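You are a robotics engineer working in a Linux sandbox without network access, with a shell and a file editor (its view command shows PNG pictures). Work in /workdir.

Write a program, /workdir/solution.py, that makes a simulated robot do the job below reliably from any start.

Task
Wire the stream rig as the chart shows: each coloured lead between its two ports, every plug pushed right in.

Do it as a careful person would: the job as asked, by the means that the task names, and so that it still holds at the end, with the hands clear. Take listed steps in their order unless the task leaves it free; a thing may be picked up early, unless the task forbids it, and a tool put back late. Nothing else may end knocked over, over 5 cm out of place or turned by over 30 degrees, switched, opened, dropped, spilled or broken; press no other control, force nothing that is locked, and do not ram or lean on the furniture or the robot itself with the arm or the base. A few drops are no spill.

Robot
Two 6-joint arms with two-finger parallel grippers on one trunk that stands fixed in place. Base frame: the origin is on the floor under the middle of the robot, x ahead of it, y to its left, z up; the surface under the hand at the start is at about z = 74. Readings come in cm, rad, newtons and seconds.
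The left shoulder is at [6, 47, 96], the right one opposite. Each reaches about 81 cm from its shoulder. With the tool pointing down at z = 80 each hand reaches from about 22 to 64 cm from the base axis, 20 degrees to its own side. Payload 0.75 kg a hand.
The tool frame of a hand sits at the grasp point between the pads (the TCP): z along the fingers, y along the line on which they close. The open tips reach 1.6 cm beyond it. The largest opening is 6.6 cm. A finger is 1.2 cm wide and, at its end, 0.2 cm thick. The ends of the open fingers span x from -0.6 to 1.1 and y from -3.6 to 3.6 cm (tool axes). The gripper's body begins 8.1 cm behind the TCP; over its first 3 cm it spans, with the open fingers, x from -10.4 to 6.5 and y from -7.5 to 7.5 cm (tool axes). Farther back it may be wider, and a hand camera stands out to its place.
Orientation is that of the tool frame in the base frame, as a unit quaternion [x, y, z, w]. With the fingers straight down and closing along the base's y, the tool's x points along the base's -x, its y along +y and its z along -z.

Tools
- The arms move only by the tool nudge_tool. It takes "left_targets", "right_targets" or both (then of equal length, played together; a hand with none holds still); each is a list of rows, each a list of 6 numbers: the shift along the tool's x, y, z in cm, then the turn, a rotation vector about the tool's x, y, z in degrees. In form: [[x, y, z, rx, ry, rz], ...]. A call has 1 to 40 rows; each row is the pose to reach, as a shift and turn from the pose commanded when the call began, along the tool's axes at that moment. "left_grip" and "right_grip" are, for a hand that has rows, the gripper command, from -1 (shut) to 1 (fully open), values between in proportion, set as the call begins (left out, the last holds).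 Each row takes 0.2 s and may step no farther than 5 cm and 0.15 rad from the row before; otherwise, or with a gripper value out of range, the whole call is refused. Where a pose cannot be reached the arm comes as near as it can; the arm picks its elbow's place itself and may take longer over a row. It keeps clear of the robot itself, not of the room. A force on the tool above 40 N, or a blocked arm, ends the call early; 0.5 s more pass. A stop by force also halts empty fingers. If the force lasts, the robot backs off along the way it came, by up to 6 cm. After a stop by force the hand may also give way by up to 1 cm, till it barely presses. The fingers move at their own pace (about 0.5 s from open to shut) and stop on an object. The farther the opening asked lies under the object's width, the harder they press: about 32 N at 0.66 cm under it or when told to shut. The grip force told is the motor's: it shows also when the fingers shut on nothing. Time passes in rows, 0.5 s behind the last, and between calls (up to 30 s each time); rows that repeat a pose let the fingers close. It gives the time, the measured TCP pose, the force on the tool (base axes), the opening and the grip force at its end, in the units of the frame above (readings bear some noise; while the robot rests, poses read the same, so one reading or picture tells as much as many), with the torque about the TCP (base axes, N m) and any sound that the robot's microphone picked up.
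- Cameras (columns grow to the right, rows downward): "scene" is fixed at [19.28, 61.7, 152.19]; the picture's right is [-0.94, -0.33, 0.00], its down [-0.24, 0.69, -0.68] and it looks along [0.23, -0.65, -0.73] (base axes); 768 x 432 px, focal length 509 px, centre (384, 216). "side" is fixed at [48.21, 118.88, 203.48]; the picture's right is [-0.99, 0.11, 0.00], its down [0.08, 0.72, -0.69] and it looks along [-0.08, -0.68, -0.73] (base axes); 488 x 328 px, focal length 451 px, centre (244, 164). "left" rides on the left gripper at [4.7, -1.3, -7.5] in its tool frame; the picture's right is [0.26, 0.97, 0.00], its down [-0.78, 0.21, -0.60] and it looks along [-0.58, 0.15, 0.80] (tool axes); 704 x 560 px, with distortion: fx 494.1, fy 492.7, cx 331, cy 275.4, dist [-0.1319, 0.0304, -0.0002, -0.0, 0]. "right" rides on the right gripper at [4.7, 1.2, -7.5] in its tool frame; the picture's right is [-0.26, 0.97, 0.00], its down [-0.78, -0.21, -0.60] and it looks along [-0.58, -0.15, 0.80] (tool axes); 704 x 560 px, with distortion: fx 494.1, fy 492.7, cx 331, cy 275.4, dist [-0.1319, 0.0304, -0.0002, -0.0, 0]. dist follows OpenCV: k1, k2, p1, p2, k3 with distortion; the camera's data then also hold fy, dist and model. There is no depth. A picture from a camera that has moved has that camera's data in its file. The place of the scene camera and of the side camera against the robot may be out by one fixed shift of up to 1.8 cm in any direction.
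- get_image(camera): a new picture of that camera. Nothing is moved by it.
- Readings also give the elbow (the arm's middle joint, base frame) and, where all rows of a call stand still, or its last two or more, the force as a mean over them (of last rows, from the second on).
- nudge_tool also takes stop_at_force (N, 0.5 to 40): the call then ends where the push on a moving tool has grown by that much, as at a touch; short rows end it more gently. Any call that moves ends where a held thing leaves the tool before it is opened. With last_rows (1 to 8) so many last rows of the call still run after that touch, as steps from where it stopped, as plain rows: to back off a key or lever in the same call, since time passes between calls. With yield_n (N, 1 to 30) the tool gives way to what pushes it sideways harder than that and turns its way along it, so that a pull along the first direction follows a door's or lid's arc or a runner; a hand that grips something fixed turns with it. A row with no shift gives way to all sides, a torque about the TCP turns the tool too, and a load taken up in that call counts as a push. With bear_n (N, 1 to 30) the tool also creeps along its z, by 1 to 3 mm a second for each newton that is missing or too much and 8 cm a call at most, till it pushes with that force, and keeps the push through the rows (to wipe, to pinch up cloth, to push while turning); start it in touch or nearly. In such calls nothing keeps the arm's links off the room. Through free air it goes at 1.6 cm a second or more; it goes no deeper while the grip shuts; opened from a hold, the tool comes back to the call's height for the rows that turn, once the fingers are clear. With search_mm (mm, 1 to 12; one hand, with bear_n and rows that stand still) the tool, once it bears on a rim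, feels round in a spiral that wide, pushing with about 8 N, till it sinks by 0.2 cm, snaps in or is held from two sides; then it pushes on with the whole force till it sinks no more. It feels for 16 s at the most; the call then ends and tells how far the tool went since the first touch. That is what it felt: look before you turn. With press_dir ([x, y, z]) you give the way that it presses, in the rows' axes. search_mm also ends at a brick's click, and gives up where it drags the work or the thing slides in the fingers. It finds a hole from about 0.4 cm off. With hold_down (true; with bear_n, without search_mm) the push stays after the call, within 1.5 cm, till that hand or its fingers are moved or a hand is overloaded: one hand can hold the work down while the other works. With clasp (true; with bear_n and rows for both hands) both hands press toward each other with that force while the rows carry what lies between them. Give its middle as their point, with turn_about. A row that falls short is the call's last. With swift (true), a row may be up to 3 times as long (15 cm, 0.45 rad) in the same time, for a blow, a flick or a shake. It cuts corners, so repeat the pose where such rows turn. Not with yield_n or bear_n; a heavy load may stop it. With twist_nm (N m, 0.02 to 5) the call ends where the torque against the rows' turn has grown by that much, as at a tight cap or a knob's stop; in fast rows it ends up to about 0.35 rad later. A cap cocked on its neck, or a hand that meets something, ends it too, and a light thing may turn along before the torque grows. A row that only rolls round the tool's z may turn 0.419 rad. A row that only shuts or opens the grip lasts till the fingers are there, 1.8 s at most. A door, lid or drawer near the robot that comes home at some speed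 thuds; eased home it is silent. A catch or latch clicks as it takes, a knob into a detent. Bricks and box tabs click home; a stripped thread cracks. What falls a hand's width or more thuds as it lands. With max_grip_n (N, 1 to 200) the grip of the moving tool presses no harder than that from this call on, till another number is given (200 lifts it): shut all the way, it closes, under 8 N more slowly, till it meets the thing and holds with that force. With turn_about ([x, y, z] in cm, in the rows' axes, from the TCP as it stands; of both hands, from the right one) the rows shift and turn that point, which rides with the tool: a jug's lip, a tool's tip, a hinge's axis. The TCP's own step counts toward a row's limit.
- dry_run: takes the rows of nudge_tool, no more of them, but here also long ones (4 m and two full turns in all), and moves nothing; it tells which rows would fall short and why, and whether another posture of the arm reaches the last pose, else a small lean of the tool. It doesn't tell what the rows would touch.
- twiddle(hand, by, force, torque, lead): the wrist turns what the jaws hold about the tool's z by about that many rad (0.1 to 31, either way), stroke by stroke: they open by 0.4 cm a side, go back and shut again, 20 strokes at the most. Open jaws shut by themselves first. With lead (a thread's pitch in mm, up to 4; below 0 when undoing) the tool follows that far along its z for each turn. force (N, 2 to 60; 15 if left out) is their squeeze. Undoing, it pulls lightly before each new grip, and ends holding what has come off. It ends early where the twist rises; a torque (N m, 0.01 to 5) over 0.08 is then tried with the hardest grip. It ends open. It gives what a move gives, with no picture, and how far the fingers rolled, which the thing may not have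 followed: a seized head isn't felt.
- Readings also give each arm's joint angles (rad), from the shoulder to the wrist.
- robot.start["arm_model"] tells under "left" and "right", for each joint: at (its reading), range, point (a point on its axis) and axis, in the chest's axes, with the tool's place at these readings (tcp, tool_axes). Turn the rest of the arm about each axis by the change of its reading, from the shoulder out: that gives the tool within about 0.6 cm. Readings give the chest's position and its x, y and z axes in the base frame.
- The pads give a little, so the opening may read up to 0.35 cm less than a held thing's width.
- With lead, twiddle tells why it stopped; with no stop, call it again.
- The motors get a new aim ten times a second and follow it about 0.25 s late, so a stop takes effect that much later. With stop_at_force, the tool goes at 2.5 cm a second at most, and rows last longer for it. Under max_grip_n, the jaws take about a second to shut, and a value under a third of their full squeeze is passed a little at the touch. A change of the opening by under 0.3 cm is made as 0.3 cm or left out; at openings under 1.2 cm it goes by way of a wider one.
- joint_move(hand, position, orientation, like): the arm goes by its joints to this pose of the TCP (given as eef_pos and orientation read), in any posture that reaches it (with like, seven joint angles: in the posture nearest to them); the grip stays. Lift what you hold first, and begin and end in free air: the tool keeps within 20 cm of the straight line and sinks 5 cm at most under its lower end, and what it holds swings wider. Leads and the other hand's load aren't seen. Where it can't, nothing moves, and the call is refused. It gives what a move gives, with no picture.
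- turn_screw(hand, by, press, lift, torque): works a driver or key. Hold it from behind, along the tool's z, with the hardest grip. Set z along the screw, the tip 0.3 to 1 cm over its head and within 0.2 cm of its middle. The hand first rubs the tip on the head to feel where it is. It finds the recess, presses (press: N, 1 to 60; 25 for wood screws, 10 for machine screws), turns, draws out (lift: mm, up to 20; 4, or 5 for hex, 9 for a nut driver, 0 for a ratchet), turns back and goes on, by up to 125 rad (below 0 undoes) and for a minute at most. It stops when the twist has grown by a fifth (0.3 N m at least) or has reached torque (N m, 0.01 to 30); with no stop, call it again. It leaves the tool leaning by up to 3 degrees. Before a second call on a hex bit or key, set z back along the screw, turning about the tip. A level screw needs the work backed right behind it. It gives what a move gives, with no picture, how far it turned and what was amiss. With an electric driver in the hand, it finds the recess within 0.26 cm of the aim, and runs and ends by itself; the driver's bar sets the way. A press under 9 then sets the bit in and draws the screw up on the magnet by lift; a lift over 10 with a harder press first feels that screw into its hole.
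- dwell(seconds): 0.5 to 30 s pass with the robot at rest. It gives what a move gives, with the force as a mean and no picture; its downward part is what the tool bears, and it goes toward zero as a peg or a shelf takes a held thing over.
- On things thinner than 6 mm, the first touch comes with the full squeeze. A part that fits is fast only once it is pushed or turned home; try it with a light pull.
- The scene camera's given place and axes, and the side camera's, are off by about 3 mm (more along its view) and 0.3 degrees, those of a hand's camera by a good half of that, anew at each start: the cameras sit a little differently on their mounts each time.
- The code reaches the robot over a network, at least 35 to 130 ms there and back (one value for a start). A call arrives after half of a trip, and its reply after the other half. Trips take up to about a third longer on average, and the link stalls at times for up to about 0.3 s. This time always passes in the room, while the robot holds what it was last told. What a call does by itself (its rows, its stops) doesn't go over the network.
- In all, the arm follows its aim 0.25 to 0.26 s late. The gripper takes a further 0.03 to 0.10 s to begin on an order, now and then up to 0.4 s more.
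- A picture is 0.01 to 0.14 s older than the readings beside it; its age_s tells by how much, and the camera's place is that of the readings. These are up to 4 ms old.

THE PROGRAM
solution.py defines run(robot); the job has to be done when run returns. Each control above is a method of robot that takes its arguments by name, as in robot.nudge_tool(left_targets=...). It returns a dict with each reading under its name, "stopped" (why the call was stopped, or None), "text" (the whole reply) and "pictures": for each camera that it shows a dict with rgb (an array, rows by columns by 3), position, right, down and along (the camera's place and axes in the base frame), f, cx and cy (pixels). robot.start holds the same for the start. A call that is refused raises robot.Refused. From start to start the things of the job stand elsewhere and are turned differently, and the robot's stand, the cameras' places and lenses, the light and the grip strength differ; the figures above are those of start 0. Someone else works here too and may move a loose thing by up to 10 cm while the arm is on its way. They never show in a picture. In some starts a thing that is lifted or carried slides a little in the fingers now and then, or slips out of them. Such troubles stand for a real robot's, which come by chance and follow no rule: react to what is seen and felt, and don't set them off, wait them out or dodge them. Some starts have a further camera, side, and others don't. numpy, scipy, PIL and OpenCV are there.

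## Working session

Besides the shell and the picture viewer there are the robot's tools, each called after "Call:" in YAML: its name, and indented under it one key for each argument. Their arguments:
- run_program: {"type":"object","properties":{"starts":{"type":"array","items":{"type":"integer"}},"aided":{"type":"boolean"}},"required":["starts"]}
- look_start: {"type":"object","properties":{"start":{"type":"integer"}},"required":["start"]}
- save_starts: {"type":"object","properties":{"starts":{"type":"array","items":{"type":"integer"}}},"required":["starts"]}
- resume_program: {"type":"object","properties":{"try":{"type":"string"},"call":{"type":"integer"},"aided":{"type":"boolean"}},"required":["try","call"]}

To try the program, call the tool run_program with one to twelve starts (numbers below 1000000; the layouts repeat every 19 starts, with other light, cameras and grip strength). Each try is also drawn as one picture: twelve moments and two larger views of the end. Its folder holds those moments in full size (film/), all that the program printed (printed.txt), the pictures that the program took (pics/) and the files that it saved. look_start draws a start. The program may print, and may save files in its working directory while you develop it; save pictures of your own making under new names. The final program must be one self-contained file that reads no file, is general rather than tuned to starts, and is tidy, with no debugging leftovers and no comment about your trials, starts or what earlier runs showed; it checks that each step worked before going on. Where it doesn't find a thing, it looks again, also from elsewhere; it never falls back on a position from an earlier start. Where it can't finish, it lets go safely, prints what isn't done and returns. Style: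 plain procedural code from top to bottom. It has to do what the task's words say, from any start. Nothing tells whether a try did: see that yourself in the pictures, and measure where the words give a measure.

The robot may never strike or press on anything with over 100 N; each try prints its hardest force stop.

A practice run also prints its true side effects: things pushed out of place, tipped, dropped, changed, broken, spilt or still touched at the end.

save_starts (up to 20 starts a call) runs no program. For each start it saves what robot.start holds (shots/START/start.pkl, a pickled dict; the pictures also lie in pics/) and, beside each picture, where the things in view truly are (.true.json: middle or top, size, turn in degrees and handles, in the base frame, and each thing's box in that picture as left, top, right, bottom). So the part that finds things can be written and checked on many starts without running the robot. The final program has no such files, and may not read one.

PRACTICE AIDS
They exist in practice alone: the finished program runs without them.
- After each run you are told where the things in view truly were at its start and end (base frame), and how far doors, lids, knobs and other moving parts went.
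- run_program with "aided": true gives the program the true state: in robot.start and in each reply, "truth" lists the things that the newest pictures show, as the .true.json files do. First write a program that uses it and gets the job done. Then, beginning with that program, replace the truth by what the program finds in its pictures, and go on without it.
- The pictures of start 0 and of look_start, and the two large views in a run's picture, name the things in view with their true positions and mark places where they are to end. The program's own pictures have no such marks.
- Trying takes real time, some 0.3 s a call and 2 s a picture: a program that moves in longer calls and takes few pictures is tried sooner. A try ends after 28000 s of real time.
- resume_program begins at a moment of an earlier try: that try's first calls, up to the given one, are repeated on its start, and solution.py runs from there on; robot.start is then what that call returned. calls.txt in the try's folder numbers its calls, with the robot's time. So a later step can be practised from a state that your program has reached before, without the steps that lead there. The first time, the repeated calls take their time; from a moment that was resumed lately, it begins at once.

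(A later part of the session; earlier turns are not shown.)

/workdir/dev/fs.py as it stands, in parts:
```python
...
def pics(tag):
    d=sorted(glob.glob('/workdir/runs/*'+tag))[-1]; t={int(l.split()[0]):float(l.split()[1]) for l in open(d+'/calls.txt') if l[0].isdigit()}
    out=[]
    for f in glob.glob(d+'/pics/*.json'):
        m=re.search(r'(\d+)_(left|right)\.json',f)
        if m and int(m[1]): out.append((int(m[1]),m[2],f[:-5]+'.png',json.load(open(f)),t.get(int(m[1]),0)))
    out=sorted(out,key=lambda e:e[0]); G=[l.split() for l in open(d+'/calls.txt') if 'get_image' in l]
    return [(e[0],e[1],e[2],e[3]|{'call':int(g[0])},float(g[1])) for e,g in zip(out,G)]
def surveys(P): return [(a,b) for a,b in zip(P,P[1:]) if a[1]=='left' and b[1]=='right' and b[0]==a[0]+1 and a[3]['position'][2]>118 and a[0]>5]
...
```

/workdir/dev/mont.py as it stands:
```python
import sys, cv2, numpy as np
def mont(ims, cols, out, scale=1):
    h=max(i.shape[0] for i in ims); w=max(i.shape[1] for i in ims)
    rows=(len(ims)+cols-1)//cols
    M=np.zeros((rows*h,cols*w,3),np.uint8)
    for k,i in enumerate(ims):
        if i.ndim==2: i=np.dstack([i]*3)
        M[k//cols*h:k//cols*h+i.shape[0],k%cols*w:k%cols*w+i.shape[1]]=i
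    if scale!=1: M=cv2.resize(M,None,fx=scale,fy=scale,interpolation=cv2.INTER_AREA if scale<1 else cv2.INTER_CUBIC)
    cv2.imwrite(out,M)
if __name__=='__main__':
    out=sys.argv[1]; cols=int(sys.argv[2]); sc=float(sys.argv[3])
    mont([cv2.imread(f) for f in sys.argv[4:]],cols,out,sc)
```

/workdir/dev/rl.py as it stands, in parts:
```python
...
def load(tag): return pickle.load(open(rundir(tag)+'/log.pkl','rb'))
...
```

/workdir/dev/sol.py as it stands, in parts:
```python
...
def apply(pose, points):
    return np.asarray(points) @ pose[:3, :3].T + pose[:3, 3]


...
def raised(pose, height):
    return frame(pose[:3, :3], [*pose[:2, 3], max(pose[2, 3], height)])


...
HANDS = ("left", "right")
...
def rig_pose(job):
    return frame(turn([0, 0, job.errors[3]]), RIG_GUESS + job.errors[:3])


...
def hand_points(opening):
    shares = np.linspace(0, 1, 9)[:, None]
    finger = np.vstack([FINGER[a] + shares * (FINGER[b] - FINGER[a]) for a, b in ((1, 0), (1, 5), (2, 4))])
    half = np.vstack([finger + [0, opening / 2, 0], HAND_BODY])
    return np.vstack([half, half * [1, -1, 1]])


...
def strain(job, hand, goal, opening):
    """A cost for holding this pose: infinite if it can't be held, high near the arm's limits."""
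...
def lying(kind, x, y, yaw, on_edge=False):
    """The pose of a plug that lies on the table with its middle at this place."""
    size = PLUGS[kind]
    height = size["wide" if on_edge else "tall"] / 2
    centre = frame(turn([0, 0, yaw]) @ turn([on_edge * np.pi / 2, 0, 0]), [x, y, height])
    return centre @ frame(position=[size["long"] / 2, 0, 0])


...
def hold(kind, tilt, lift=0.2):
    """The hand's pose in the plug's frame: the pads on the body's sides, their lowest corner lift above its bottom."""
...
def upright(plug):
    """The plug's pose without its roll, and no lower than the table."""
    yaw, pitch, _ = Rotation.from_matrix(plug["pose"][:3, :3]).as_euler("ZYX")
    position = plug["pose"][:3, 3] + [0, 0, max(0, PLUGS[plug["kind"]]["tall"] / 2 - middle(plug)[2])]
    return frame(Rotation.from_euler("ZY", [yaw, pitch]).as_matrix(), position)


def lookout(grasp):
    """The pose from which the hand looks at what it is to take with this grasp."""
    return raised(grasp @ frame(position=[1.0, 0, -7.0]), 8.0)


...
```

View /workdir/view/b.png

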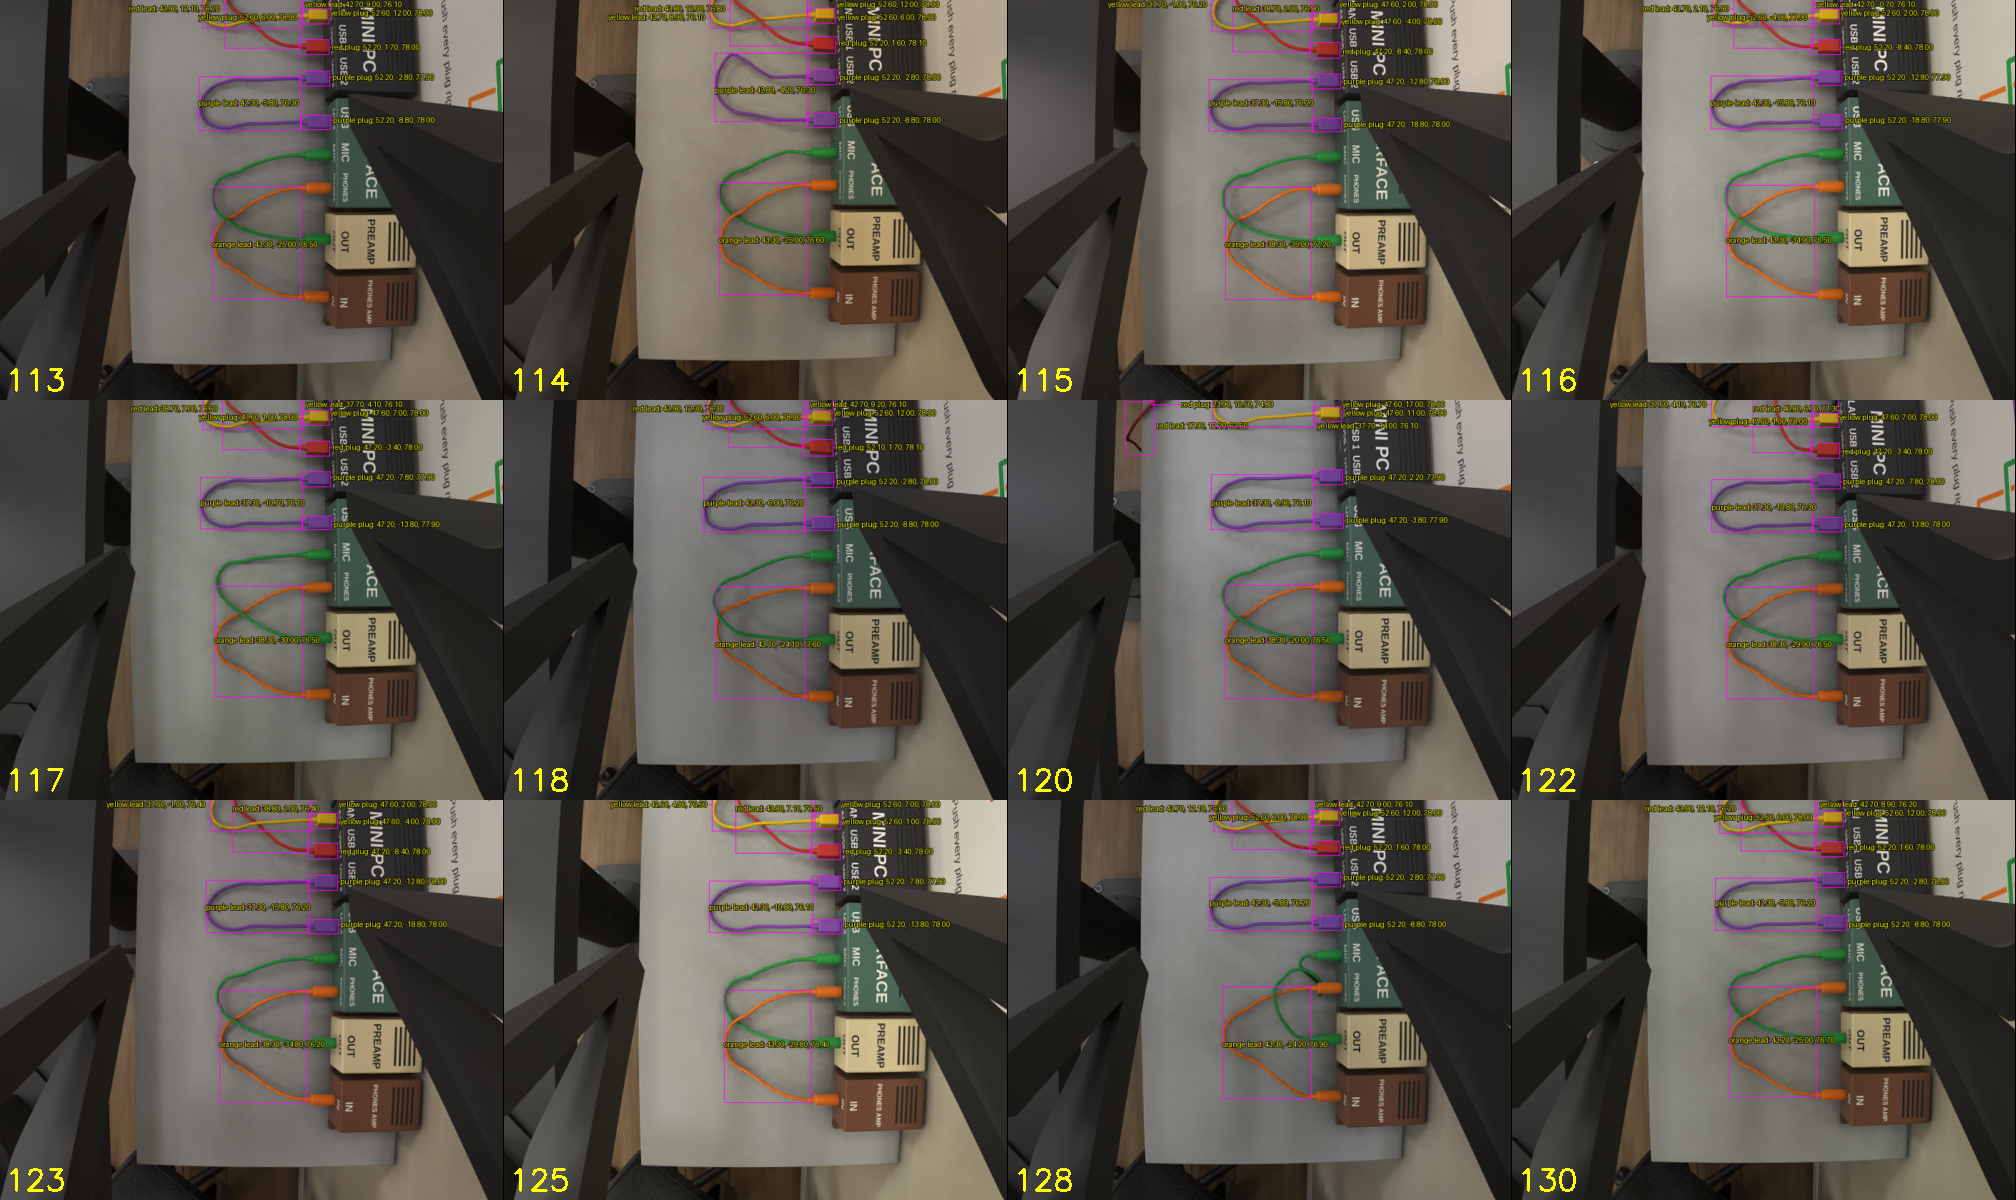

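View /workdir/view/a.png

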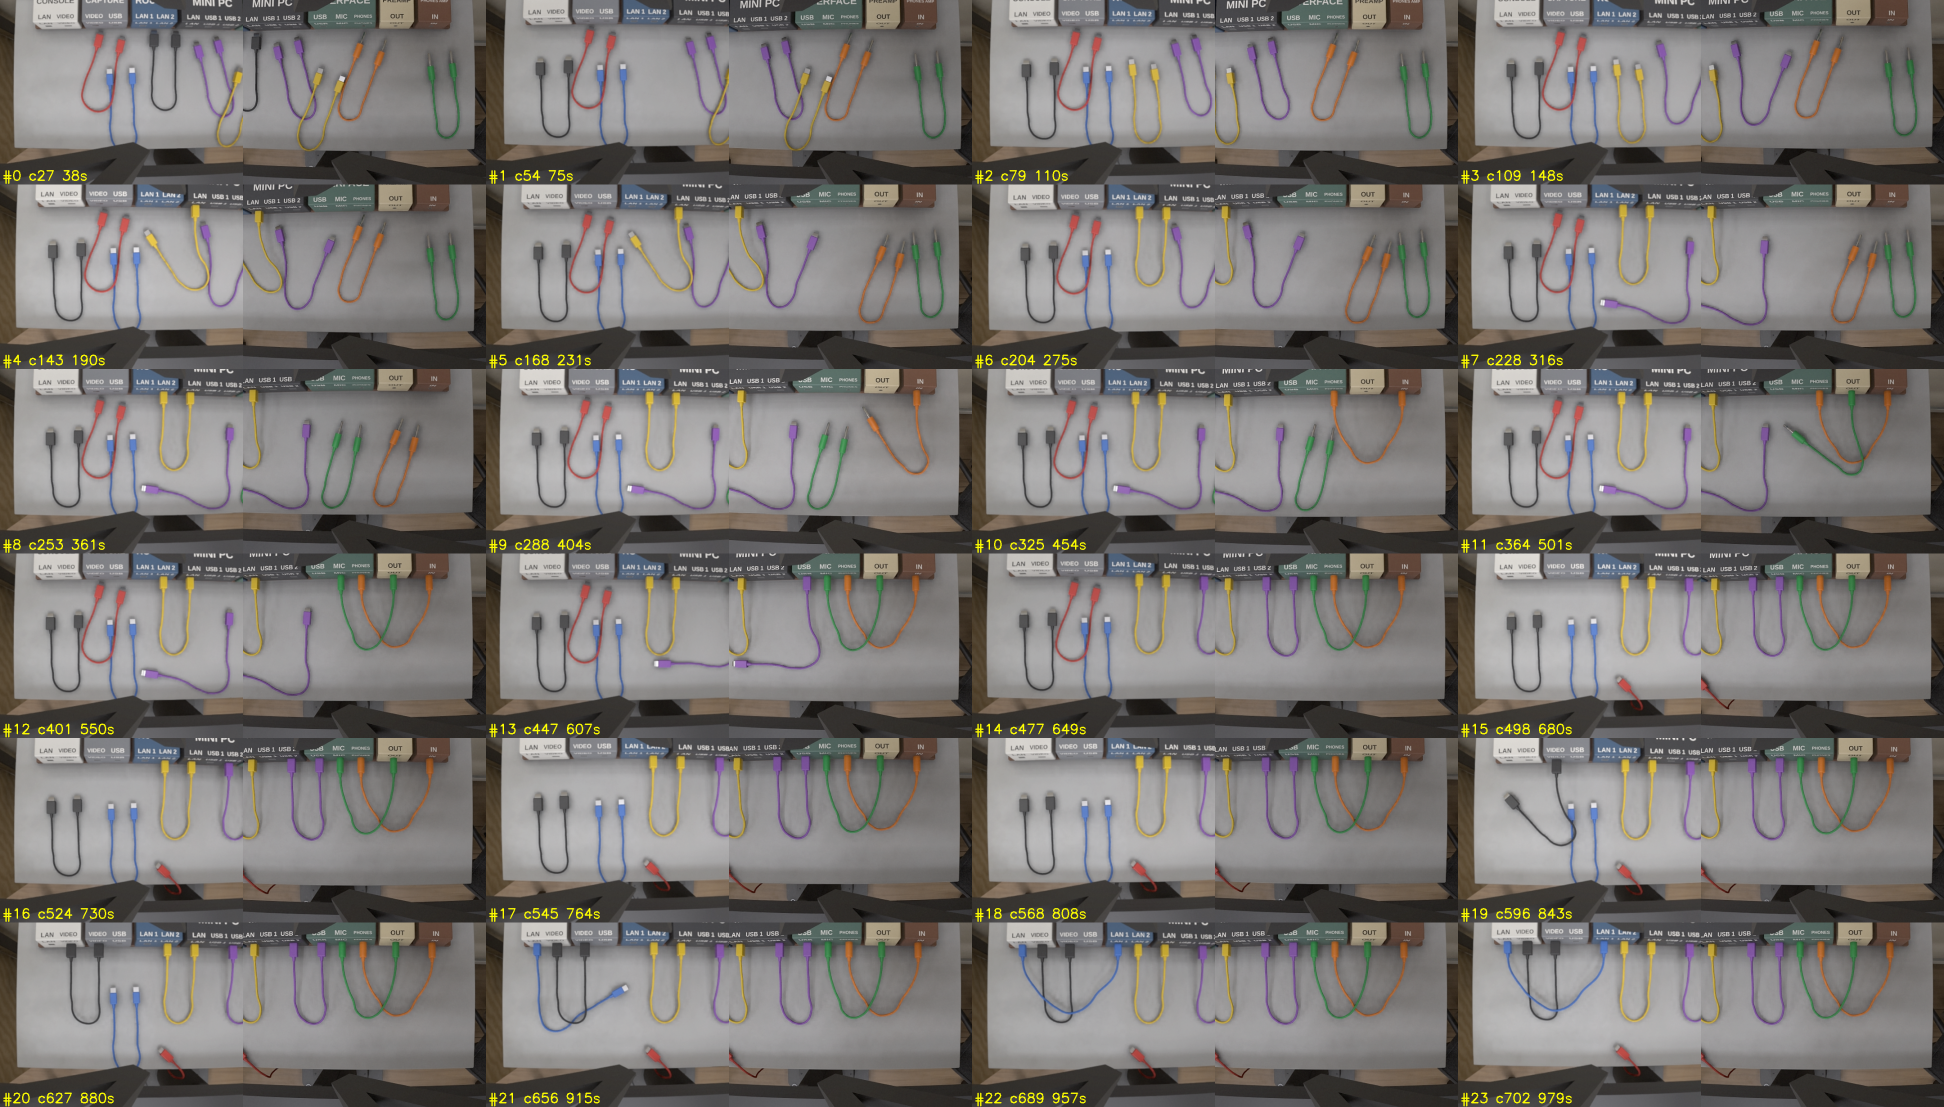

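```bash
cd /workdir && head -5 runs/052_start120/calls.txt | cut -c1-200; awk '$2>=645 && $2<=700' runs/052_start120/calls.txt | cut -c1-260; cat src/5_plan.py
```

```text
1 0.1 s get_image
2 2.4 s get_image
3 7.8 s nudge_tool
4 8.9 s nudge_tool
5 9.0 s get_image
428 645.7 s nudge_tool
429 645.7 s get_image
430 649.7 s nudge_tool
431 649.7 s get_image
432 650.4 s get_image
433 655.7 s nudge_tool
434 656.7 s nudge_tool
435 657.9 s nudge_tool
436 658.6 s nudge_tool
437 660.8 s nudge_tool
438 661.8 s nudge_tool
439 663.3 s nudge_tool
440 664.9 s nudge_tool
441 666.5 s nudge_tool
442 668.6 s nudge_tool
443 670.0 s nudge_tool
444 671.4 s nudge_tool
445 673.2 s nudge_tool
446 674.8 s nudge_tool
447 675.8 s nudge_tool
448 676.9 s nudge_tool
449 677.9 s nudge_tool
450 680.3 s nudge_tool
451 680.4 s get_image
452 681.0 s get_image
453 685.7 s nudge_tool
454 685.8 s get_image
455 687.5 s nudge_tool
456 687.7 s get_image
457 690.3 s nudge_tool
458 690.4 s get_image
459 692.0 s nudge_tool
460 692.1 s get_image
461 694.1 s nudge_tool
462 694.2 s get_image
463 698.7 s nudge_tool
# ---- Planning the order of work ----
# A beam search over rough states of the table. A set of states is a dict of arrays with one row for each state.
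# Plugs 2k and 2k + 1 belong to lead k, the one for the port farther left first.

# A carried lead is laid with its bend at APEX_X and its plugs at LAID_X, LAID_SPAN apart, about one of PLACES in y.
APEX_X, LAID_X, LAID_SPAN = -26.0, -10.0, 7.0
PLACES = np.arange(-33, 33.1, 1.5)
# How far a plug can go from its mate before it drags that along, and how far one hand can take it.
DRAG_SPAN, HAND_SPAN = 16.5, 45.0
BEAM = 500


def shoulder(job, hand):
    return apply(inverse(rig_pose(job)), job.arms[hand]["points"][1])


def nearest_pinch(job):
    """The least x at which a cable that runs across the table is easily pinched."""
    return max(TABLE_EDGE, TRUNK_X + 7 - rig_pose(job)[0, 3])


def stretching(stretch):
    return np.where(stretch < 59, np.maximum(0, stretch - 55) ** 2 / 12, 12)


def reach_costs(job, x, y, yaw=0.0):
    """A rough cost for holding a plug at these places, for each hand and lean (the last axis)."""
    costs = []
    for hand, (back, awkward) in itertools.product(HANDS, ((5.5, 0), (9.5, 0.05), (14, 0.3))):
        base = shoulder(job, hand)
        costs.append(awkward + stretching(np.hypot(x - back * np.cos(yaw) - base[0], y - back * np.sin(yaw) - base[1])))
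    return np.stack(costs, -1)


def lift_costs(job, y):
    """A rough cost for holding a whole lead up over these places, for each hand (the last axis)."""
    base = np.transpose([shoulder(job, hand) for hand in HANDS])
    aside = abs(y[:, None] - base[1]) - 14
    return stretching(np.sqrt((APEX_X + 12 - base[0]) ** 2 + aside ** 2 + (36 - base[2]) ** 2))


def hemmed(state, facts, x, y):
    """How badly the seated plugs and the cables that hang from them hem in a plug that lies at this place."""
    near, sag = np.clip((x + 8) / 3, 0, 1)[:, None], np.clip((x + 4) / 6, -1.3, 0)[:, None] ** 2
    spans = facts.homes - facts.homes[facts.mates]
    cables = facts.homes - facts.ends * sag * spans ** 2 / 120 * state["seated"][:, facts.mates]
    close = np.clip(1 - abs(y[:, None] - cables) / (2.8 + 2.7 * near), 0, 1)
    return ((1.5 + 4.5 * near) * close * state["seated"]).sum(1)


def overlap(first, second):
    return np.maximum(0, np.minimum(first[..., 1], second[..., 1]) - np.maximum(first[..., 0], second[..., 0]))


def unfinished(state):
    return ~(state["seated"][:, ::2] & state["seated"][:, 1::2])


def unbegun(state):
    return ~(state["seated"][:, ::2] | state["seated"][:, 1::2])


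def half_done(state):
    return state["seated"][:, ::2] ^ state["seated"][:, 1::2]


def pulling(span, outward):
    """The cost of seating a lead's first plug, by how far it then is from its mate and how far it moves away."""
    return 0.14 * np.maximum(0, span - DRAG_SPAN) + 0.3 * (span > DRAG_SPAN) + 0.8 * np.clip(-outward - 1, 0, 10)


def sprung(x, span):
    """The angle to which its cable turns a plug that lies at this x, this far to the side of its seated mate."""
    return np.clip(0.037 * span - 0.066 * x - 0.29, 0, 1.2)


def outlook(state, facts):
    """A rough cost of what lies ahead: leads that are out of place, that are covered or that lie in others' way."""
    y, waiting = state["y"], unbegun(state)
    pulls = pulling((facts.homes - y[:, facts.mates]) * facts.ends, (facts.homes - y) * facts.ends)
    astray = np.minimum(np.minimum(pulls[:, ::2], pulls[:, 1::2]), 1.2) + 2 * (abs(y - facts.homes)[:, ::2] > HAND_SPAN)
    pairs = waiting[..., None] & waiting[:, None] & ~np.eye(waiting.shape[1], dtype=bool)
    in_way = np.minimum(overlap(state["extent"][:, :, None], facts.beds) / 3, 1) * pairs
    mutual = np.minimum(in_way, in_way.swapaxes(1, 2))
    return ((astray + 0.5 * state["under"].any(2)) * waiting + 0.4 * mutual.sum(2) + 0.3 * in_way.max(2)).sum(1)


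def branch(states, allowed):
    """A copy of a state for each move that is allowed in it, the copies' row numbers, and the moves."""
    parent, *move = np.nonzero(allowed)
    return {key: values[parent] for key, values in states.items()}, np.arange(len(parent)), *move


def lay(state, lead, extent, move):
    """Notes a move that leaves a lead uppermost across this extent in y; gives its overlap with unfinished leads."""
    rows = np.arange(len(lead))
    covered = overlap(extent[:, None], state["extent"])
    covered[rows, lead] = 0
    state["extent"][rows, lead], state["moved"][rows, lead] = extent, True
    state["under"][rows, lead], state["under"][rows, :, lead] = False, covered > 1.8
    state["moves"][rows, (state["moves"][..., 0] < 0).argmax(1)] = move
    return covered * unfinished(state)


def seatings(job, facts, states):
    """All states that seating one more plug leads to; a loose mate is drawn along."""
    state, rows, plug = branch(states, ~states["seated"])
    x, y, yaw = state["x"], state["y"], state["yaw"]
    lead, mate, end, home = plug // 2, plug ^ 1, facts.ends[plug], facts.homes[plug]
    first, fresh = ~state["seated"][rows, mate], ~state["moved"][rows, lead]
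    span, outward = (home - y[rows, mate]) * end, (home - y[rows, plug]) * end
    reach = reach_costs(job, x[rows, plug], y[rows, plug], yaw[rows, plug]) + facts.at_port[plug]
    state["cost"] += (np.minimum(reach.min(1), facts.at_port[plug].min(1) + 2)
                      + hemmed(state, facts, x[rows, plug], y[rows, plug])
                      + first * (pulling(span, outward) + half_done(state).sum(1))
                      + fresh * (facts.awkward[plug] + (facts.crowded[plug] * ~state["moved"]).sum(1))
                      + (state["under"][rows, lead] * (0.7 + 3 * unfinished(state))).sum(1))
    slack, skew = np.clip(15 - span, 0, 12), np.clip(-end * yaw[rows, mate], -0.7, 0.7)
    rest = 14.6 - slack * (1 - 0.25 * skew + 0.026 * (x[rows, plug] + outward))
    ahead = np.minimum(3.75 + 0.58 * (x[rows, mate] - rest), -2.5)
    for values, new in ((x, ahead), (y, home - end * rest), (yaw, -end * sprung(ahead, rest))):
        values[rows, mate] = np.where(first, new, values[rows, mate])
    y[rows, plug], state["seated"][rows, plug] = home, True
    before, after = state["extent"][rows, lead], np.sort(np.c_[home, y[rows, mate]], 1) + [-1.5, 1.5]
    passed = np.c_[np.minimum(before, after)[:, 0], np.maximum(before, after)[:, 1]]
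    swept = overlap(passed[:, None], state["extent"]) * unfinished(state)
    swept[rows, lead] = 0
    covered = lay(state, lead, after, np.c_[plug, np.full(len(plug), np.nan)])
    state["cost"] += (0.6 * np.minimum(covered, 4) + 0.12 * first[:, None] * np.minimum(swept, 8)).sum(1)
    return state | {"total": state["cost"] + outlook(state, facts)}


def carryings(job, facts, states):
    """All states that carrying one whole lead to another place leads to."""
    free = unbegun(states) & (~half_done(states).any(1) | ~states["moved"].any(1))[:, None]
    state, rows, lead, place = branch(states, free[..., None].repeat(len(PLACES), 2))
    plugs, goal, fresh = 2 * lead[:, None] + [0, 1], PLACES[place], ~state["moved"][rows, lead]
    sides = goal[:, None] + [LAID_SPAN / 2, -LAID_SPAN / 2]
    reach = lift_costs(job, state["y"][rows[:, None], plugs].mean(1)) + facts.at_place[place]
    bends = np.where(state["moved"], (state["y"][:, ::2] + state["y"][:, 1::2]) / 2, facts.bends)
    stacked = (abs(bends - goal[:, None]) < 4.8) & unbegun(state) & (np.arange(bends.shape[1]) != lead[:, None])
    tiresome = facts.tiresome[lead] + 3 * (facts.pinned[lead] * ~state["moved"]).sum(1)
    state["cost"] += (1 + reach.min(1) + np.where(fresh, tiresome, facts.again) + 2.5 * stacked.sum(1)
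                      + sum(hemmed(state, facts, np.full(len(lead), LAID_X), side) for side in sides.T) / 2
                      + (state["under"][rows, lead] * (2 + 4 * unfinished(state))).sum(1))
    for key, new in (("x", LAID_X), ("y", sides), ("yaw", 0)):
        state[key][rows[:, None], plugs] = new
    covered = lay(state, lead, sides[:, ::-1] + [-1.2, 1.2], np.c_[2 * lead, goal])
    state["cost"] += np.minimum(0.3 * covered, 1.2).sum(1)
    return state | {"total": state["cost"] + outlook(state, facts)}


def best_states(groups, count):
    """The cheapest of these states, leaving out those that are nearly alike."""
    states = {key: np.concatenate([group[key] for group in groups]) for key in groups[0]}
    order = np.argsort(states["total"])
    traits = np.c_[(states["y"][:, ::2] / 4).round(), states["seated"], states["moved"]][order]
    keys = (traits @ np.sin(np.arange(traits.shape[1]) + 1)).round(6)
    keep = order[np.sort(np.unique(keys, return_index=True)[1])[:count]]
    return {key: values[keep] for key, values in states.items()}


def gather_facts(job, table):
    """What holds in every state: where each plug belongs, and what makes a plug or a lead hard to take as it lies."""
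    plugs, mates = table.plugs, np.arange(len(table.plugs)) ^ 1
    homes = np.float32([PORTS[plug["port"]]["y"] for plug in plugs])
    lost = np.array(["lost" in plug for plug in plugs])
    awkward = [1.2 * job.misses[plug["port"]] + 0.6 * job.offers[plug["port"]] + 2 * (abs(plug["pose"][2, 2]) < 0.5)
               + 4 * (abs(heading(plug["pose"])) > 1.75) for plug in plugs]
    x, y = np.transpose([line[len(line) // 2] for line in table.lines.values()])
    tiresome = [0.5 * job.carries[colour] for colour in table.lines] + np.clip(nearest_pinch(job) - x, 0, 2)
    return SimpleNamespace(homes=homes, mates=mates, ends=np.resize(np.int8([1, -1]), len(plugs)),
                           beds=homes.reshape(-1, 2)[:, ::-1] + np.float32([-1.5, 1.5]), crowded=table.crowded,
                           at_port=reach_costs(job, -1.4, homes), at_place=lift_costs(job, PLACES),
                           awkward=awkward + 4 * (lost | lost[mates]), tiresome=tiresome, pinned=table.pinned,
                           again=0.3 + max(0, nearest_pinch(job) - APEX_X) / 2,
                           bends=np.where(abs(x - APEX_X) < 2.5, y, np.inf))


def plan(job, table):
    """The moves that wire the rig: (plug, None) seats a plug, and (plug, y) carries its lead to y."""
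    plugs, facts = table.plugs, gather_facts(job, table)
    x, y, _ = np.float32([[middle(plug) for plug in plugs]]).transpose(2, 0, 1)
    extents = [(line[:, 1].min() - 0.6, line[:, 1].max() + 0.6) for line in table.lines.values()]
    states = {"x": x, "y": y, "yaw": np.float32([[heading(plug["pose"]) for plug in plugs]]),
              "seated": np.array([[plug["port"] in job.gaps for plug in plugs]]), "extent": np.float32([extents]),
              "moved": np.zeros((1, len(extents)), bool), "under": table.under[None],
              "cost": np.zeros(1), "moves": np.full((1, 5 * len(plugs), 2), -1, np.float32)}
    while not states["seated"].all():
        wired = [seatings(job, facts, states)]
        for _ in range(4):
            states = best_states([carryings(job, facts, states)], BEAM // 3)
            wired.append(seatings(job, facts, states))
        states = best_states(wired, BEAM)
    return [(plugs[int(plug)], None if np.isnan(y) else y) for plug, y in states["moves"][0] if plug >= 0]


def knots(job, table):
    """For each pair of unfinished leads, whether each lies under the other, directly or by way of other such leads."""
    loose = np.array([plug["port"] not in job.gaps for plug in table.plugs]).reshape(-1, 2).any(1)
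    below = table.under & np.outer(loose, loose)
    for lead in range(len(loose)):
        below = below | np.outer(below[:, lead], below[lead])
    return below & below.T & ~np.eye(len(loose), dtype=bool)


def unhookings(job, table):
    """Moves that undo a crossing of knotted leads: an uppermost end is swung about where it is first held down.

    Gives their costs, the plugs' numbers and the places (x, y, yaw) for the plugs, cheapest first.
    """
    knotted, lines, moves = knots(job, table), list(table.lines.values()), []
    for number, plug in enumerate(table.plugs):
        lead, size, port = number // 2, PLUGS[plug["kind"]], plug["port"]
        line, passes = lines[lead], table.passes[lead]
        if number % 2:
            line, passes = line[::-1], [(len(line) - 2 - k, margin, other) for k, margin, other in passes]
        held = min((k for k, margin, _ in passes if margin < 0), default=0)
        undone = sum(k < held and knotted[lead, other] for k, _, other in passes)
        if port in job.gaps or "lost" in plug or not undone or not 30 < held < len(line) - 25:
            continue
        pivot = max(held - 8, (held + 1 + max(k for k, _, _ in passes if k < held)) // 2)
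        others = [line[pivot + 5:] if other == lead else lines[other] for other in range(len(lines))]
        bodies = [along(other, -back) for other in table.plugs if other is not plug for back in (0, 1.3, 2.6)]
        things = np.vstack([np.c_[other, np.full(len(other), 0.25)] for other in others]
                           + [[x, y, 0.9] for x, y, _ in bodies])
        for yaw, more in itertools.product(np.arange(-1.5, 1.51, 0.04), (0, -1.5, 1.5, 3)):
            way = np.array([np.cos(yaw), np.sin(yaw)])
            tip = line[pivot] + (pivot * CELL + more) * way
            leg, place = np.linspace(tip, line[pivot], pivot), np.r_[tip - (size["tip"] + size["long"] / 2) * way, yaw]
            made = np.array([len(meetings(leg[[0, -1]], other)) for other in others])
            on_table = tip[0] < -1.2 and place[0] > TABLE_EDGE + 4 and abs(place[1]) < 41
            if made @ knotted[lead] < undone and not made[lead] and on_table and np.linalg.norm(tip - line[0]) < 22:
                gap = (np.linalg.norm(leg[:22, None] - things[:, :2], axis=2) - things[:, 2]).min() - size["wide"] / 2
                bend = wrapped(yaw - course(line, pivot) - np.pi)
                cost = (0.7 * (made.sum() - undone) + 1.5 * max(0, 1.2 - gap) + 0.8 * bend ** 2 + 0.15 * abs(more)
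                        + 0.3 * abs(yaw) + table.crowded[number].sum() + 1.2 * job.misses[port]
                        + 0.5 * job.unhooked[port])
                moves.append((cost, number, tuple(place)))
    return sorted(moves)
```

```bash
cd /workdir/dev && timeout 200 python3 fs.py 052_start120 2 0.9 14 15 && cat ../src/4_table.py
```

```text
# ---- How the leads lie on the table ----

CELL, TABLE_EDGE, TABLE_END = 0.2, -27.5, 44.0
# The cells of the table's map, at the height of a cable.
TABLE = np.stack(np.meshgrid(np.arange(-38, 0, CELL), np.arange(-50, 50, CELL), 0.45, indexing="ij"), -1)[:, :, 0]
# How well a lead counts as showing where the picture can't tell.
HALF_SHOWN = 0.54
# How many cells from its middle a lead may be pinched to carry it.
OFF_MIDDLE = 24


def overhang(point):
    """How far a point lies beyond the table's near edge or its ends."""
    return max(TABLE_EDGE - point[0], abs(point[1]) - TABLE_END)


def cell_of(points):
    cells = np.int32(np.round((np.asarray(points)[..., :2] - TABLE[0, 0, :2]) / CELL))
    return tuple(np.moveaxis(np.clip(cells, 0, np.array(TABLE.shape[:2]) - 1), -1, 0))


def map_table(views):
    """For each colour, how much of each cell it covers in the nearest view; and which cells were in sight."""
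    covers, nearest = dict.fromkeys(HUES, 0), np.inf
    for view in views:
        pixels, distance = project(view["camera"], TABLE), np.linalg.norm(TABLE - view["camera"][:3, 3], axis=2)
        better = (sample(view["free"], pixels) > 0.99) & (TABLE[..., 0] > TABLE_EDGE) & (distance < nearest)
        covers = {colour: np.where(better, sample(view[colour], pixels), covers[colour]) for colour in HUES}
        nearest = np.where(better, distance, nearest)
    return covers, np.isfinite(nearest)


def course(line, k, reach=3):
    """The way that a line runs at this point."""
    return np.arctan2(*(line[k + reach] - line[k - reach])[::-1])


def trace(toll, start, yaw, end=None):
    """The smooth line of a cable's length, in steps of 0.5 cm, that costs least toll; to the end, if that is known."""
    bends = np.array([0, -0.07, 0.07, -0.2, 0.2, -0.42, 0.42])
    lines, courses, costs, best = start[None, None], np.array([yaw]), np.zeros(1), (np.inf, None)
    for count in range(1, 72):
        parents, courses = np.repeat(np.arange(len(costs)), len(bends)), (courses[:, None] + bends).ravel()
        points = lines[parents, -1] + 0.5 * np.c_[np.cos(courses), np.sin(courses)]
        costs = (costs[:, None] + 2 * bends ** 2).ravel() + toll[cell_of(points)]
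        rest = 0 * points if end is None else end - points
        left, veer = np.linalg.norm(rest, axis=1), abs(wrapped(np.arctan2(*rest.T[::-1]) - courses))
        order = np.argsort(costs + np.maximum(0, left + veer * np.minimum(left / 4, 2) - (33 - count / 2)))
        keys = np.int64(np.c_[points / 0.25, courses / 0.2] + 500) @ [1, 1000, 1000000]
        keep = order[np.sort(np.unique(keys[order], return_index=True)[1])[:700]]
        lines = np.concatenate([lines[parents[keep]], points[keep, None]], 1)
        courses, costs = courses[keep], costs[keep]
        totals = costs + 4 * left[keep] + 0.5 * max(0, 54 - count)
        if totals.min() < best[0] and count >= (58 if end is None else 40):
            best = (totals.min(), lines[totals.argmin()])
    return best[1]


def rooted(views, plug):
    """Adds the place on the table's map at which the plug's cable starts."""
    eye, end = views[int(middle(plug)[1] < 0)]["camera"][:3, 3], tail(plug)
    return plug | {"root": (eye + (end - eye) * (eye[2] - 0.45) / (eye[2] - end[2]))[:2]}


def cable_from(covers, seen, plug, end=None):
    """The line of the cable that starts at this plug, in steps of one cell."""
    toll = np.where(seen, 0.6 * (1 - covers[plug["colour"]]) + 1.4 * (1 - np.max(list(covers.values()), 0)), 0.4)
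    cable = trace(toll, plug["root"], heading(plug["pose"]) + np.pi, end)
    stations = np.arange(0, len(cable) - 1, CELL / 0.5)
    return np.transpose([np.interp(stations, np.arange(len(cable)), column) for column in cable.T])


def lost_mate(covers, seen, plug):
    """A stand-in for the plug that was not found at the other end of this one's cable."""
    cable = cable_from(covers, seen, plug)
    end = frame(turn([0, 0, course(cable, len(cable) - 4)]), [*cable[-1], 0.6])
    pose = end @ frame(position=[PLUGS[plug["kind"]]["long"] + BOOT, 0, 0])
    return plug | {"pose": pose, "root": cable[-1], "lost": True}


def crossed(covers, seen, right, left):
    """Whether the cable between these two plugs crosses itself, so that each plug lies on the other's side."""
    if np.linalg.norm(middle(left) - middle(right)) > 9:
        return False
    cable = cable_from(covers, seen, left, right["root"])
    courses = [heading(left["pose"]) + np.pi, *(course(cable, k) for k in range(3, len(cable) - 3, 3)),
               heading(right["pose"])]
    return wrapped(np.diff(courses)).sum() < -3.4


def follow_lead(covers, seen, plugs):
    """A lead's line from tip to tip, in steps of one cell, and how surely it is uppermost at each point."""
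    colour, size = plugs[0]["colour"], PLUGS[plugs[0]["kind"]]
    if "lost" in plugs[0]:
        cable = cable_from(covers, seen, plugs[1])[::-1]
    else:
        cable = cable_from(covers, seen, plugs[0], plugs[1]["root"])
    stations = np.arange(size["tip"], -size["long"] - BOOT, -CELL)
    first, second = (np.array([along(plug, station) - tail(plug) for station in stations])[:, :2] + plug["root"]
                     for plug in plugs)
    line = np.vstack([first, cable, second[::-1]])
    bare = np.r_[stations > -0.4, np.zeros(len(cable), bool), stations[::-1] > -0.4]
    across = line + np.gradient(line, axis=0)[:, ::-1] * [1, -1] * np.array([-0.7, 0, 0.7])[:, None, None]
    shown = sample(covers[colour], (across - TABLE[0, 0, :2])[..., ::-1] / CELL).max(0)
    shown = np.where(seen[cell_of(line)] & ~bare, shown, HALF_SHOWN)
    shown = cv2.erode(np.float32(shown), np.ones((3, 1), np.uint8)).ravel()
    return line, np.full(len(line), HALF_SHOWN) if colour == "black" else shown


def meetings(a, b):
    """The numbers of the steps, along each of two lines, at which they cross."""
    a_step, b_step, between = np.diff(a, axis=0)[:, None], np.diff(b, axis=0)[None], b[None, :-1] - a[:-1, None]
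    area, on_a, on_b = (u[..., 0] * v[..., 1] - u[..., 1] * v[..., 0] + 1e-12
                        for u, v in ((a_step, b_step), (between, b_step), (between, a_step)))
    return np.argwhere((abs(on_a / area - 0.5) < 0.5) & (abs(on_b / area - 0.5) < 0.5))


def crossings(first, second):
    """For each place where two leads cross: its number along the first, and how much better the first shows there."""
    (a, a_shown), (b, b_shown) = first, second
    return [(i, a_shown[i:i + 2].min() - b_shown[j:j + 2].min()) for i, j in meetings(a, b)]


def finger_zone(plug, reach):
    """Points beside a plug's body where the fingertips go, by side, distance from the body and place along it."""
    size = PLUGS[plug["kind"]]
    stations = np.linspace(-0.9, 0.5, 5) - size["long"] / 2
    side, out, ahead = np.meshgrid([1, -1], size["wide"] / 2 + reach, stations, indexing="ij")
    level = frame(turn([0, 0, heading(plug["pose"])]), [*plug["pose"][:2, 3], 0.45])
    return apply(level, np.stack([ahead, side * out, 0 * out], -1))


def intrusions(lines, colour, line, k):
    """How surely each of the other leads would come between fingers that pinch this line at this point, from 0 to 1."""
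    axes = turn([0, 0, course(line, k)])[:2, :2] * [1.15, 1]
    rooms = np.array([abs((other - line[k]) @ axes).max(1).min() for other in lines.values()])
    return np.clip((1.6 - rooms) / 0.7, 0, 1) * [other != colour for other in lines]


def describe_table(covers, seen, plugs):
    """The colour maps, each lead's line, which lead lies under which and where, and which crowds a plug or a middle."""
    leads = [follow_lead(covers, seen, plugs[k:k + 2]) for k in range(0, len(plugs), 2)]
    under, passes = np.zeros((len(leads),) * 2, bool), [[] for _ in leads]
    for a, b in itertools.permutations(range(len(leads)), 2):
        found = crossings(leads[a], leads[b])
        passes[a] += [(k, margin, b) for k, margin in found]
        under[a, b] = sum(margin for _, margin in found) < 0 or any(margin < -0.15 for _, margin in found)
    crowded = np.zeros((len(plugs), len(leads)))
    for k, plug in enumerate(plugs):
        zone = np.vstack([finger_zone(plug, np.array([0.1, 0.4, 0.7])).reshape(-1, 3), middle(plug)])
        for lead, (line, _) in enumerate(leads):
            thick = abs(np.arange(len(line)) - len(line) / 2) > 80
            gaps = np.linalg.norm(line[:, None] - zone[:, :2], axis=2).min(1) - 0.5 * thick
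            crowded[k, lead] = np.clip(1.5 - 2 * gaps.min(), 0, 1) * (lead != k // 2)
    lines = {plug["colour"]: line for plug, (line, _) in zip(plugs[::2], leads)}
    pinned = [np.min([intrusions(lines, colour, line, len(line) // 2 + k) + max(0, abs(k) - 9) / 40
                      for k in range(-OFF_MIDDLE, OFF_MIDDLE + 1, 3)], 0) for colour, line in lines.items()]
    return SimpleNamespace(plugs=plugs, covers=covers, lines=lines, under=under, passes=passes, crowded=crowded,
                           pinned=np.array(pinned))
```

View /workdir/view/a.png

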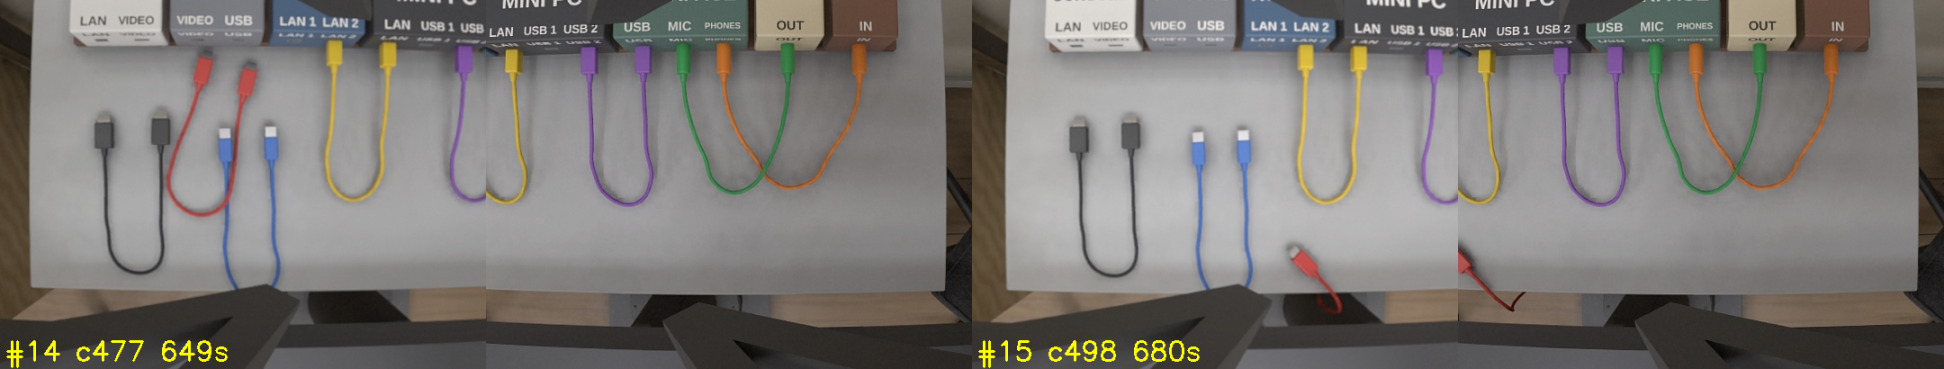

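```bash
cd /workdir/dev && cat t_trunk.py | head -30; cat > t_edge.py <<'PY'
import sys,pickle,glob; sys.path.insert(0,'/workdir/dev')
from sol import *
T=pickle.load(open(sorted(glob.glob('/workdir/runs/051_start*/tables.pkl'))[0],'rb'))[-1]
job=SimpleNamespace(arms=T['arms'],errors=np.zeros(28),gaps={})
job.errors[:3]=[-3,15,0]
for x,y,h in ((-25.1,1.5,47),(-26.5,1.5,47),(-26.5,1.5,0),(-26.5,-15,0),(-26.5,-15,-60),(-26,20,30),(-26,-30,30)):
    plug=dict(kind='USB',pose=lying('USB',x,y,np.radians(h)),colour='red',port=3)
    print(x,y,h)
    for tilt in (15,0,-10,-20,-25,-30,-35):
        t=np.radians(tilt); g=upright(plug)@hold('USB',t); e=lying('USB',-8,y,np.radians(h/2))@hold('USB',t)
        print('  ',tilt,'rear %.1f'%apply(rig_pose(job)@g,hand_points(0))[:,0].min(),[[round(strain(job,hand,p,3),1) for p in (g,lookout(g),raised(g,11),e,raised(e,11))] for hand in HANDS])
PY
python3 t_edge.py | sed 's/np.float64//g'; uniq -c ../runs/052_start128/printed.txt; python3 - <<'PY'
from fs import *
S=surveys(pics('052_start128')); print(len(S))
PY
```

```text
import re,glob,pickle,sys
from sol import *
np.set_printoptions(precision=1,suppress=True,linewidth=200)
vec=lambda s:np.array(s.split(),float)
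P=[]
for d in sorted(glob.glob('/workdir/runs/0[1-5]*_start*')):
    try: L=open(d+'/trace.txt').read()
    except: continue
    m=re.search(r'^rig \[(.*?)\] (\S+)',L,re.M)
    if not m: continue
    rig=frame(turn([0,0,float(m[2])]),vec(m[1])); goal=None
    for l in L.split('\n'):
        p=re.search(r'pinch (left|right) \[(.*?)\] \[(.*?)\]',l)
        if p: goal=(vec(p[2]),vec(p[3]))
        g=re.match(r'\s+([\d.]+) ([lr]) (\S+) \[(.*?)\] \[(.*?)\] F \[(.*?)\] w ([\d.]+)(.*)',l)
        if not g: continue
        pos,e=vec(g[4]),vec(g[5])*[1,1,-1]
        if pos[0]>-20 or pos[2]>12: continue
        T=rig@frame(Rotation.from_euler('ZXY',e,degrees=True).as_matrix()@DOWN,pos); pts=apply(T,hand_points(0)); k=pts[:,0].argmin()
        P.append((pts[k,0],pts[k,1],pts[k,2],d[14:],g[1],g[2],g[3],pos,e,vec(g[6]),g[8].strip()[:90],goal))
print(len(P))
for p in P:
    if 'stop' in p[10] and p[0]<20: print('STOP %.1f %.1f %.1f'%p[:3],*p[3:11])
print()
for lo,hi in ((0,4),(4,8),(8,12),(12,16),(16,20),(20,26),(26,50)):
    S=sorted([p for p in P if lo<=abs(p[1])<hi and 'stop' not in p[10] and p[7][2]<3.5],key=lambda p:p[0])
    print('|y|',lo,hi,np.array([p[0] for p in S[:30:2]]))
    for p in S[:1]: print('   %.1f %.1f %.1f'%p[:3],*p[3:10],p[11])
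-25.1 1.5 47
   15 rear 14.5 [[0.0, 0.0, 0.0, 0.0, 0.0], [inf, (2.3), inf, inf, inf]]
   0 rear 15.8 [[0.0, 0.0, 0.0, 0.0, 0.0], [inf, inf, inf, inf, inf]]
   -10 rear 17.0 [[0.0, 0.0, 0.0, 0.0, 0.0], [inf, inf, inf, inf, inf]]
   -20 rear 18.1 [[0.0, 0.0, 0.0, inf, 0.0], [inf, inf, inf, inf, inf]]
   -25 rear 18.7 [[0.0, 0.0, 0.0, inf, 0.0], [inf, inf, inf, inf, inf]]
   -30 rear 19.3 [[0.0, 0.0, 0.0, inf, 0.0], [inf, inf, inf, inf, inf]]
   -35 rear 19.9 [[0.0, 0.0, 0.0, inf, 0.0], [inf, inf, inf, inf, inf]]
-26.5 1.5 47
   15 rear 13.1 [[0.0, 0.0, 0.0, 0.0, 0.0], [inf, (1.9), inf, inf, inf]]
   0 rear 14.4 [[0.0, 0.0, 0.0, 0.0, 0.0], [inf, inf, inf, inf, inf]]
   -10 rear 15.6 [[(0.0), 0.0, 0.0, 0.0, 0.0], [inf, inf, inf, inf, inf]]
   -20 rear 16.7 [[0.0, 0.0, 0.0, inf, 0.0], [inf, inf, inf, inf, inf]]
   -25 rear 17.3 [[0.0, 0.0, 0.0, inf, 0.0], [inf, inf, inf, inf, inf]]
   -30 rear 17.9 [[0.0, 0.0, 0.0, inf, 0.0], [inf, inf, inf, inf, inf]]
   -35 rear 18.5 [[0.0, 0.0, 0.0, inf, 0.0], [inf, inf, inf, inf, inf]]
-26.5 1.5 0
   15 rear 13.2 [[(0.6), 0.0, 0.0, 0.0, 0.0], [inf, inf, inf, inf, inf]]
   0 rear 15.7 [[0.0, 0.0, 0.0, 0.0, 0.0], [inf, inf, inf, inf, inf]]
   -10 rear 17.4 [[0.0, 0.0, 0.0, 0.0, 0.0], [inf, inf, inf, inf, inf]]
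   -20 rear 19.3 [[0.0, 0.0, 0.0, inf, 0.0], [inf, inf, inf, inf, inf]]
   -25 rear 20.3 [[0.0, 0.0, 0.0, inf, 0.0], [inf, inf, inf, inf, inf]]
   -30 rear 21.3 [[0.0, 0.0, 0.0, inf, 0.0], [inf, inf, inf, inf, inf]]
   -35 rear 21.5 [[0.0, 0.0, 0.0, inf, (0.0)], [inf, inf, inf, inf, inf]]
-26.5 -15 0
   15 rear 13.2 [[0.0, 0.0, 0.0, 0.0, (0.0)], [0.0, 0.0, 0.0, 0.0, (0.0)]]
   0 rear 15.7 [[0.0, 0.0, 0.0, (1.5), (2.4)], [0.0, 0.0, 0.0, (1.5), (2.4)]]
   -10 rear 17.4 [[0.0, 0.0, 0.0, inf, inf], [0.0, 0.0, 0.0, inf, inf]]
   -20 rear 19.3 [[0.0, 0.0, 0.0, inf, inf], [0.0, 0.0, 0.0, inf, inf]]
   -25 rear 20.3 [[0.0, 0.0, 0.0, inf, inf], [0.0, 0.0, 0.0, inf, inf]]
   -30 rear 21.3 [[0.0, 0.0, 0.0, inf, inf], [0.0, 0.0, 0.0, inf, inf]]
   -35 rear 21.5 [[0.0, (0.1), 0.0, inf, inf], [0.0, (0.1), 0.0, inf, inf]]
-26.5 -15 -60
   15 rear 13.1 [[(0.1), 0.0, 0.0, 0.0, 0.0], [0.0, 0.0, 0.0, (1.2), (2.0)]]
   0 rear 14.1 [[0.0, 0.0, 0.0, (1.4), (2.3)], [0.0, 0.0, 0.0, (1.6), (2.6)]]
   -10 rear 14.9 [[0.0, 0.0, 0.0, inf, inf], [0.0, 0.0, 0.0, (2.4), (3.5)]]
   -20 rear 15.8 [[(0.1), (1.4), (0.4), inf, inf], [0.0, 0.0, 0.0, inf, inf]]
   -25 rear 16.2 [[(1.5), inf, (2.0), inf, inf], [0.0, 0.0, 0.0, inf, inf]]
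   -30 rear 16.7 [[inf, inf, inf, inf, inf], [0.0, 0.0, 0.0, inf, inf]]
   -35 rear 17.1 [[inf, inf, inf, inf, inf], [0.0, 0.0, 0.0, inf, inf]]
-26 20 30
   15 rear 12.9 [[(2.6), 0.0, 0.0, (2.2), 0.0], [inf, inf, inf, inf, inf]]
   0 rear 15.6 [[(2.9), 0.0, 0.0, 0.0, 0.0], [inf, inf, inf, inf, inf]]
   -10 rear 17.1 [[(1.2), 0.0, 0.0, 0.0, 0.0], [inf, inf, inf, inf, inf]]
   -20 rear 18.7 [[0.0, 0.0, 0.0, inf, 0.0], [inf, inf, inf, inf, inf]]
   -25 rear 19.6 [[0.0, 0.0, 0.0, inf, 0.0], [inf, inf, inf, inf, inf]]
   -30 rear 20.4 [[0.0, 0.0, 0.0, inf, 0.0], [inf, inf, inf, inf, inf]]
   -35 rear 21.2 [[0.0, 0.0, 0.0, inf, 0.0], [inf, inf, inf, inf, inf]]
-26 -30 30
   15 rear 12.9 [[inf, inf, inf, inf, inf], [(2.5), (0.4), 0.0, (0.1), 0.0]]
   0 rear 15.6 [[inf, inf, inf, inf, inf], [0.0, 0.0, 0.0, 0.0, 0.0]]
   -10 rear 17.1 [[inf, inf, inf, inf, inf], [0.0, 0.0, 0.0, 0.0, 0.0]]
   -20 rear 18.7 [[inf, inf, inf, inf, inf], [0.0, 0.0, 0.0, inf, 0.0]]
   -25 rear 19.6 [[inf, inf, inf, inf, inf], [0.0, 0.0, 0.0, inf, 0.0]]
   -30 rear 20.4 [[inf, inf, inf, inf, inf], [0.0, 0.0, 0.0, inf, (0.3)]]
   -35 rear 21.2 [[inf, inf, inf, inf, inf], [0.0, 0.0, 0.0, inf, (1.6)]]
      1 Setback: stopped in row 3 (right hand): the held thing left the tool; the commanded pose is now the measured one.
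      1 Setback: the orange cable was not pinched properly.
      1 Setback: stopped in row 2 (right hand): the arm was blocked; the commanded pose is now the measured one.
      1 Setback: stopped in row 9 (right hand): the force on the tool passed its limit at 40 N (the readings are from after the stop); the commanded pose is now the measured one.
      1 Setback: the orange plug did not go into INTERFACE PHONES.
      4 Setback: the orange cable was not pinched properly.
      1 Setback: stopped in row 9 (right hand): the arm was blocked; the commanded pose is now the measured one.
     20 Setback: the orange cable was not pinched properly.
      1 Setback: a finger landed on something beside the orange plug.
      1 Setback: the orange plug sits badly in the fingers.
      1 Every plug was seen to be home in its port.
58
```

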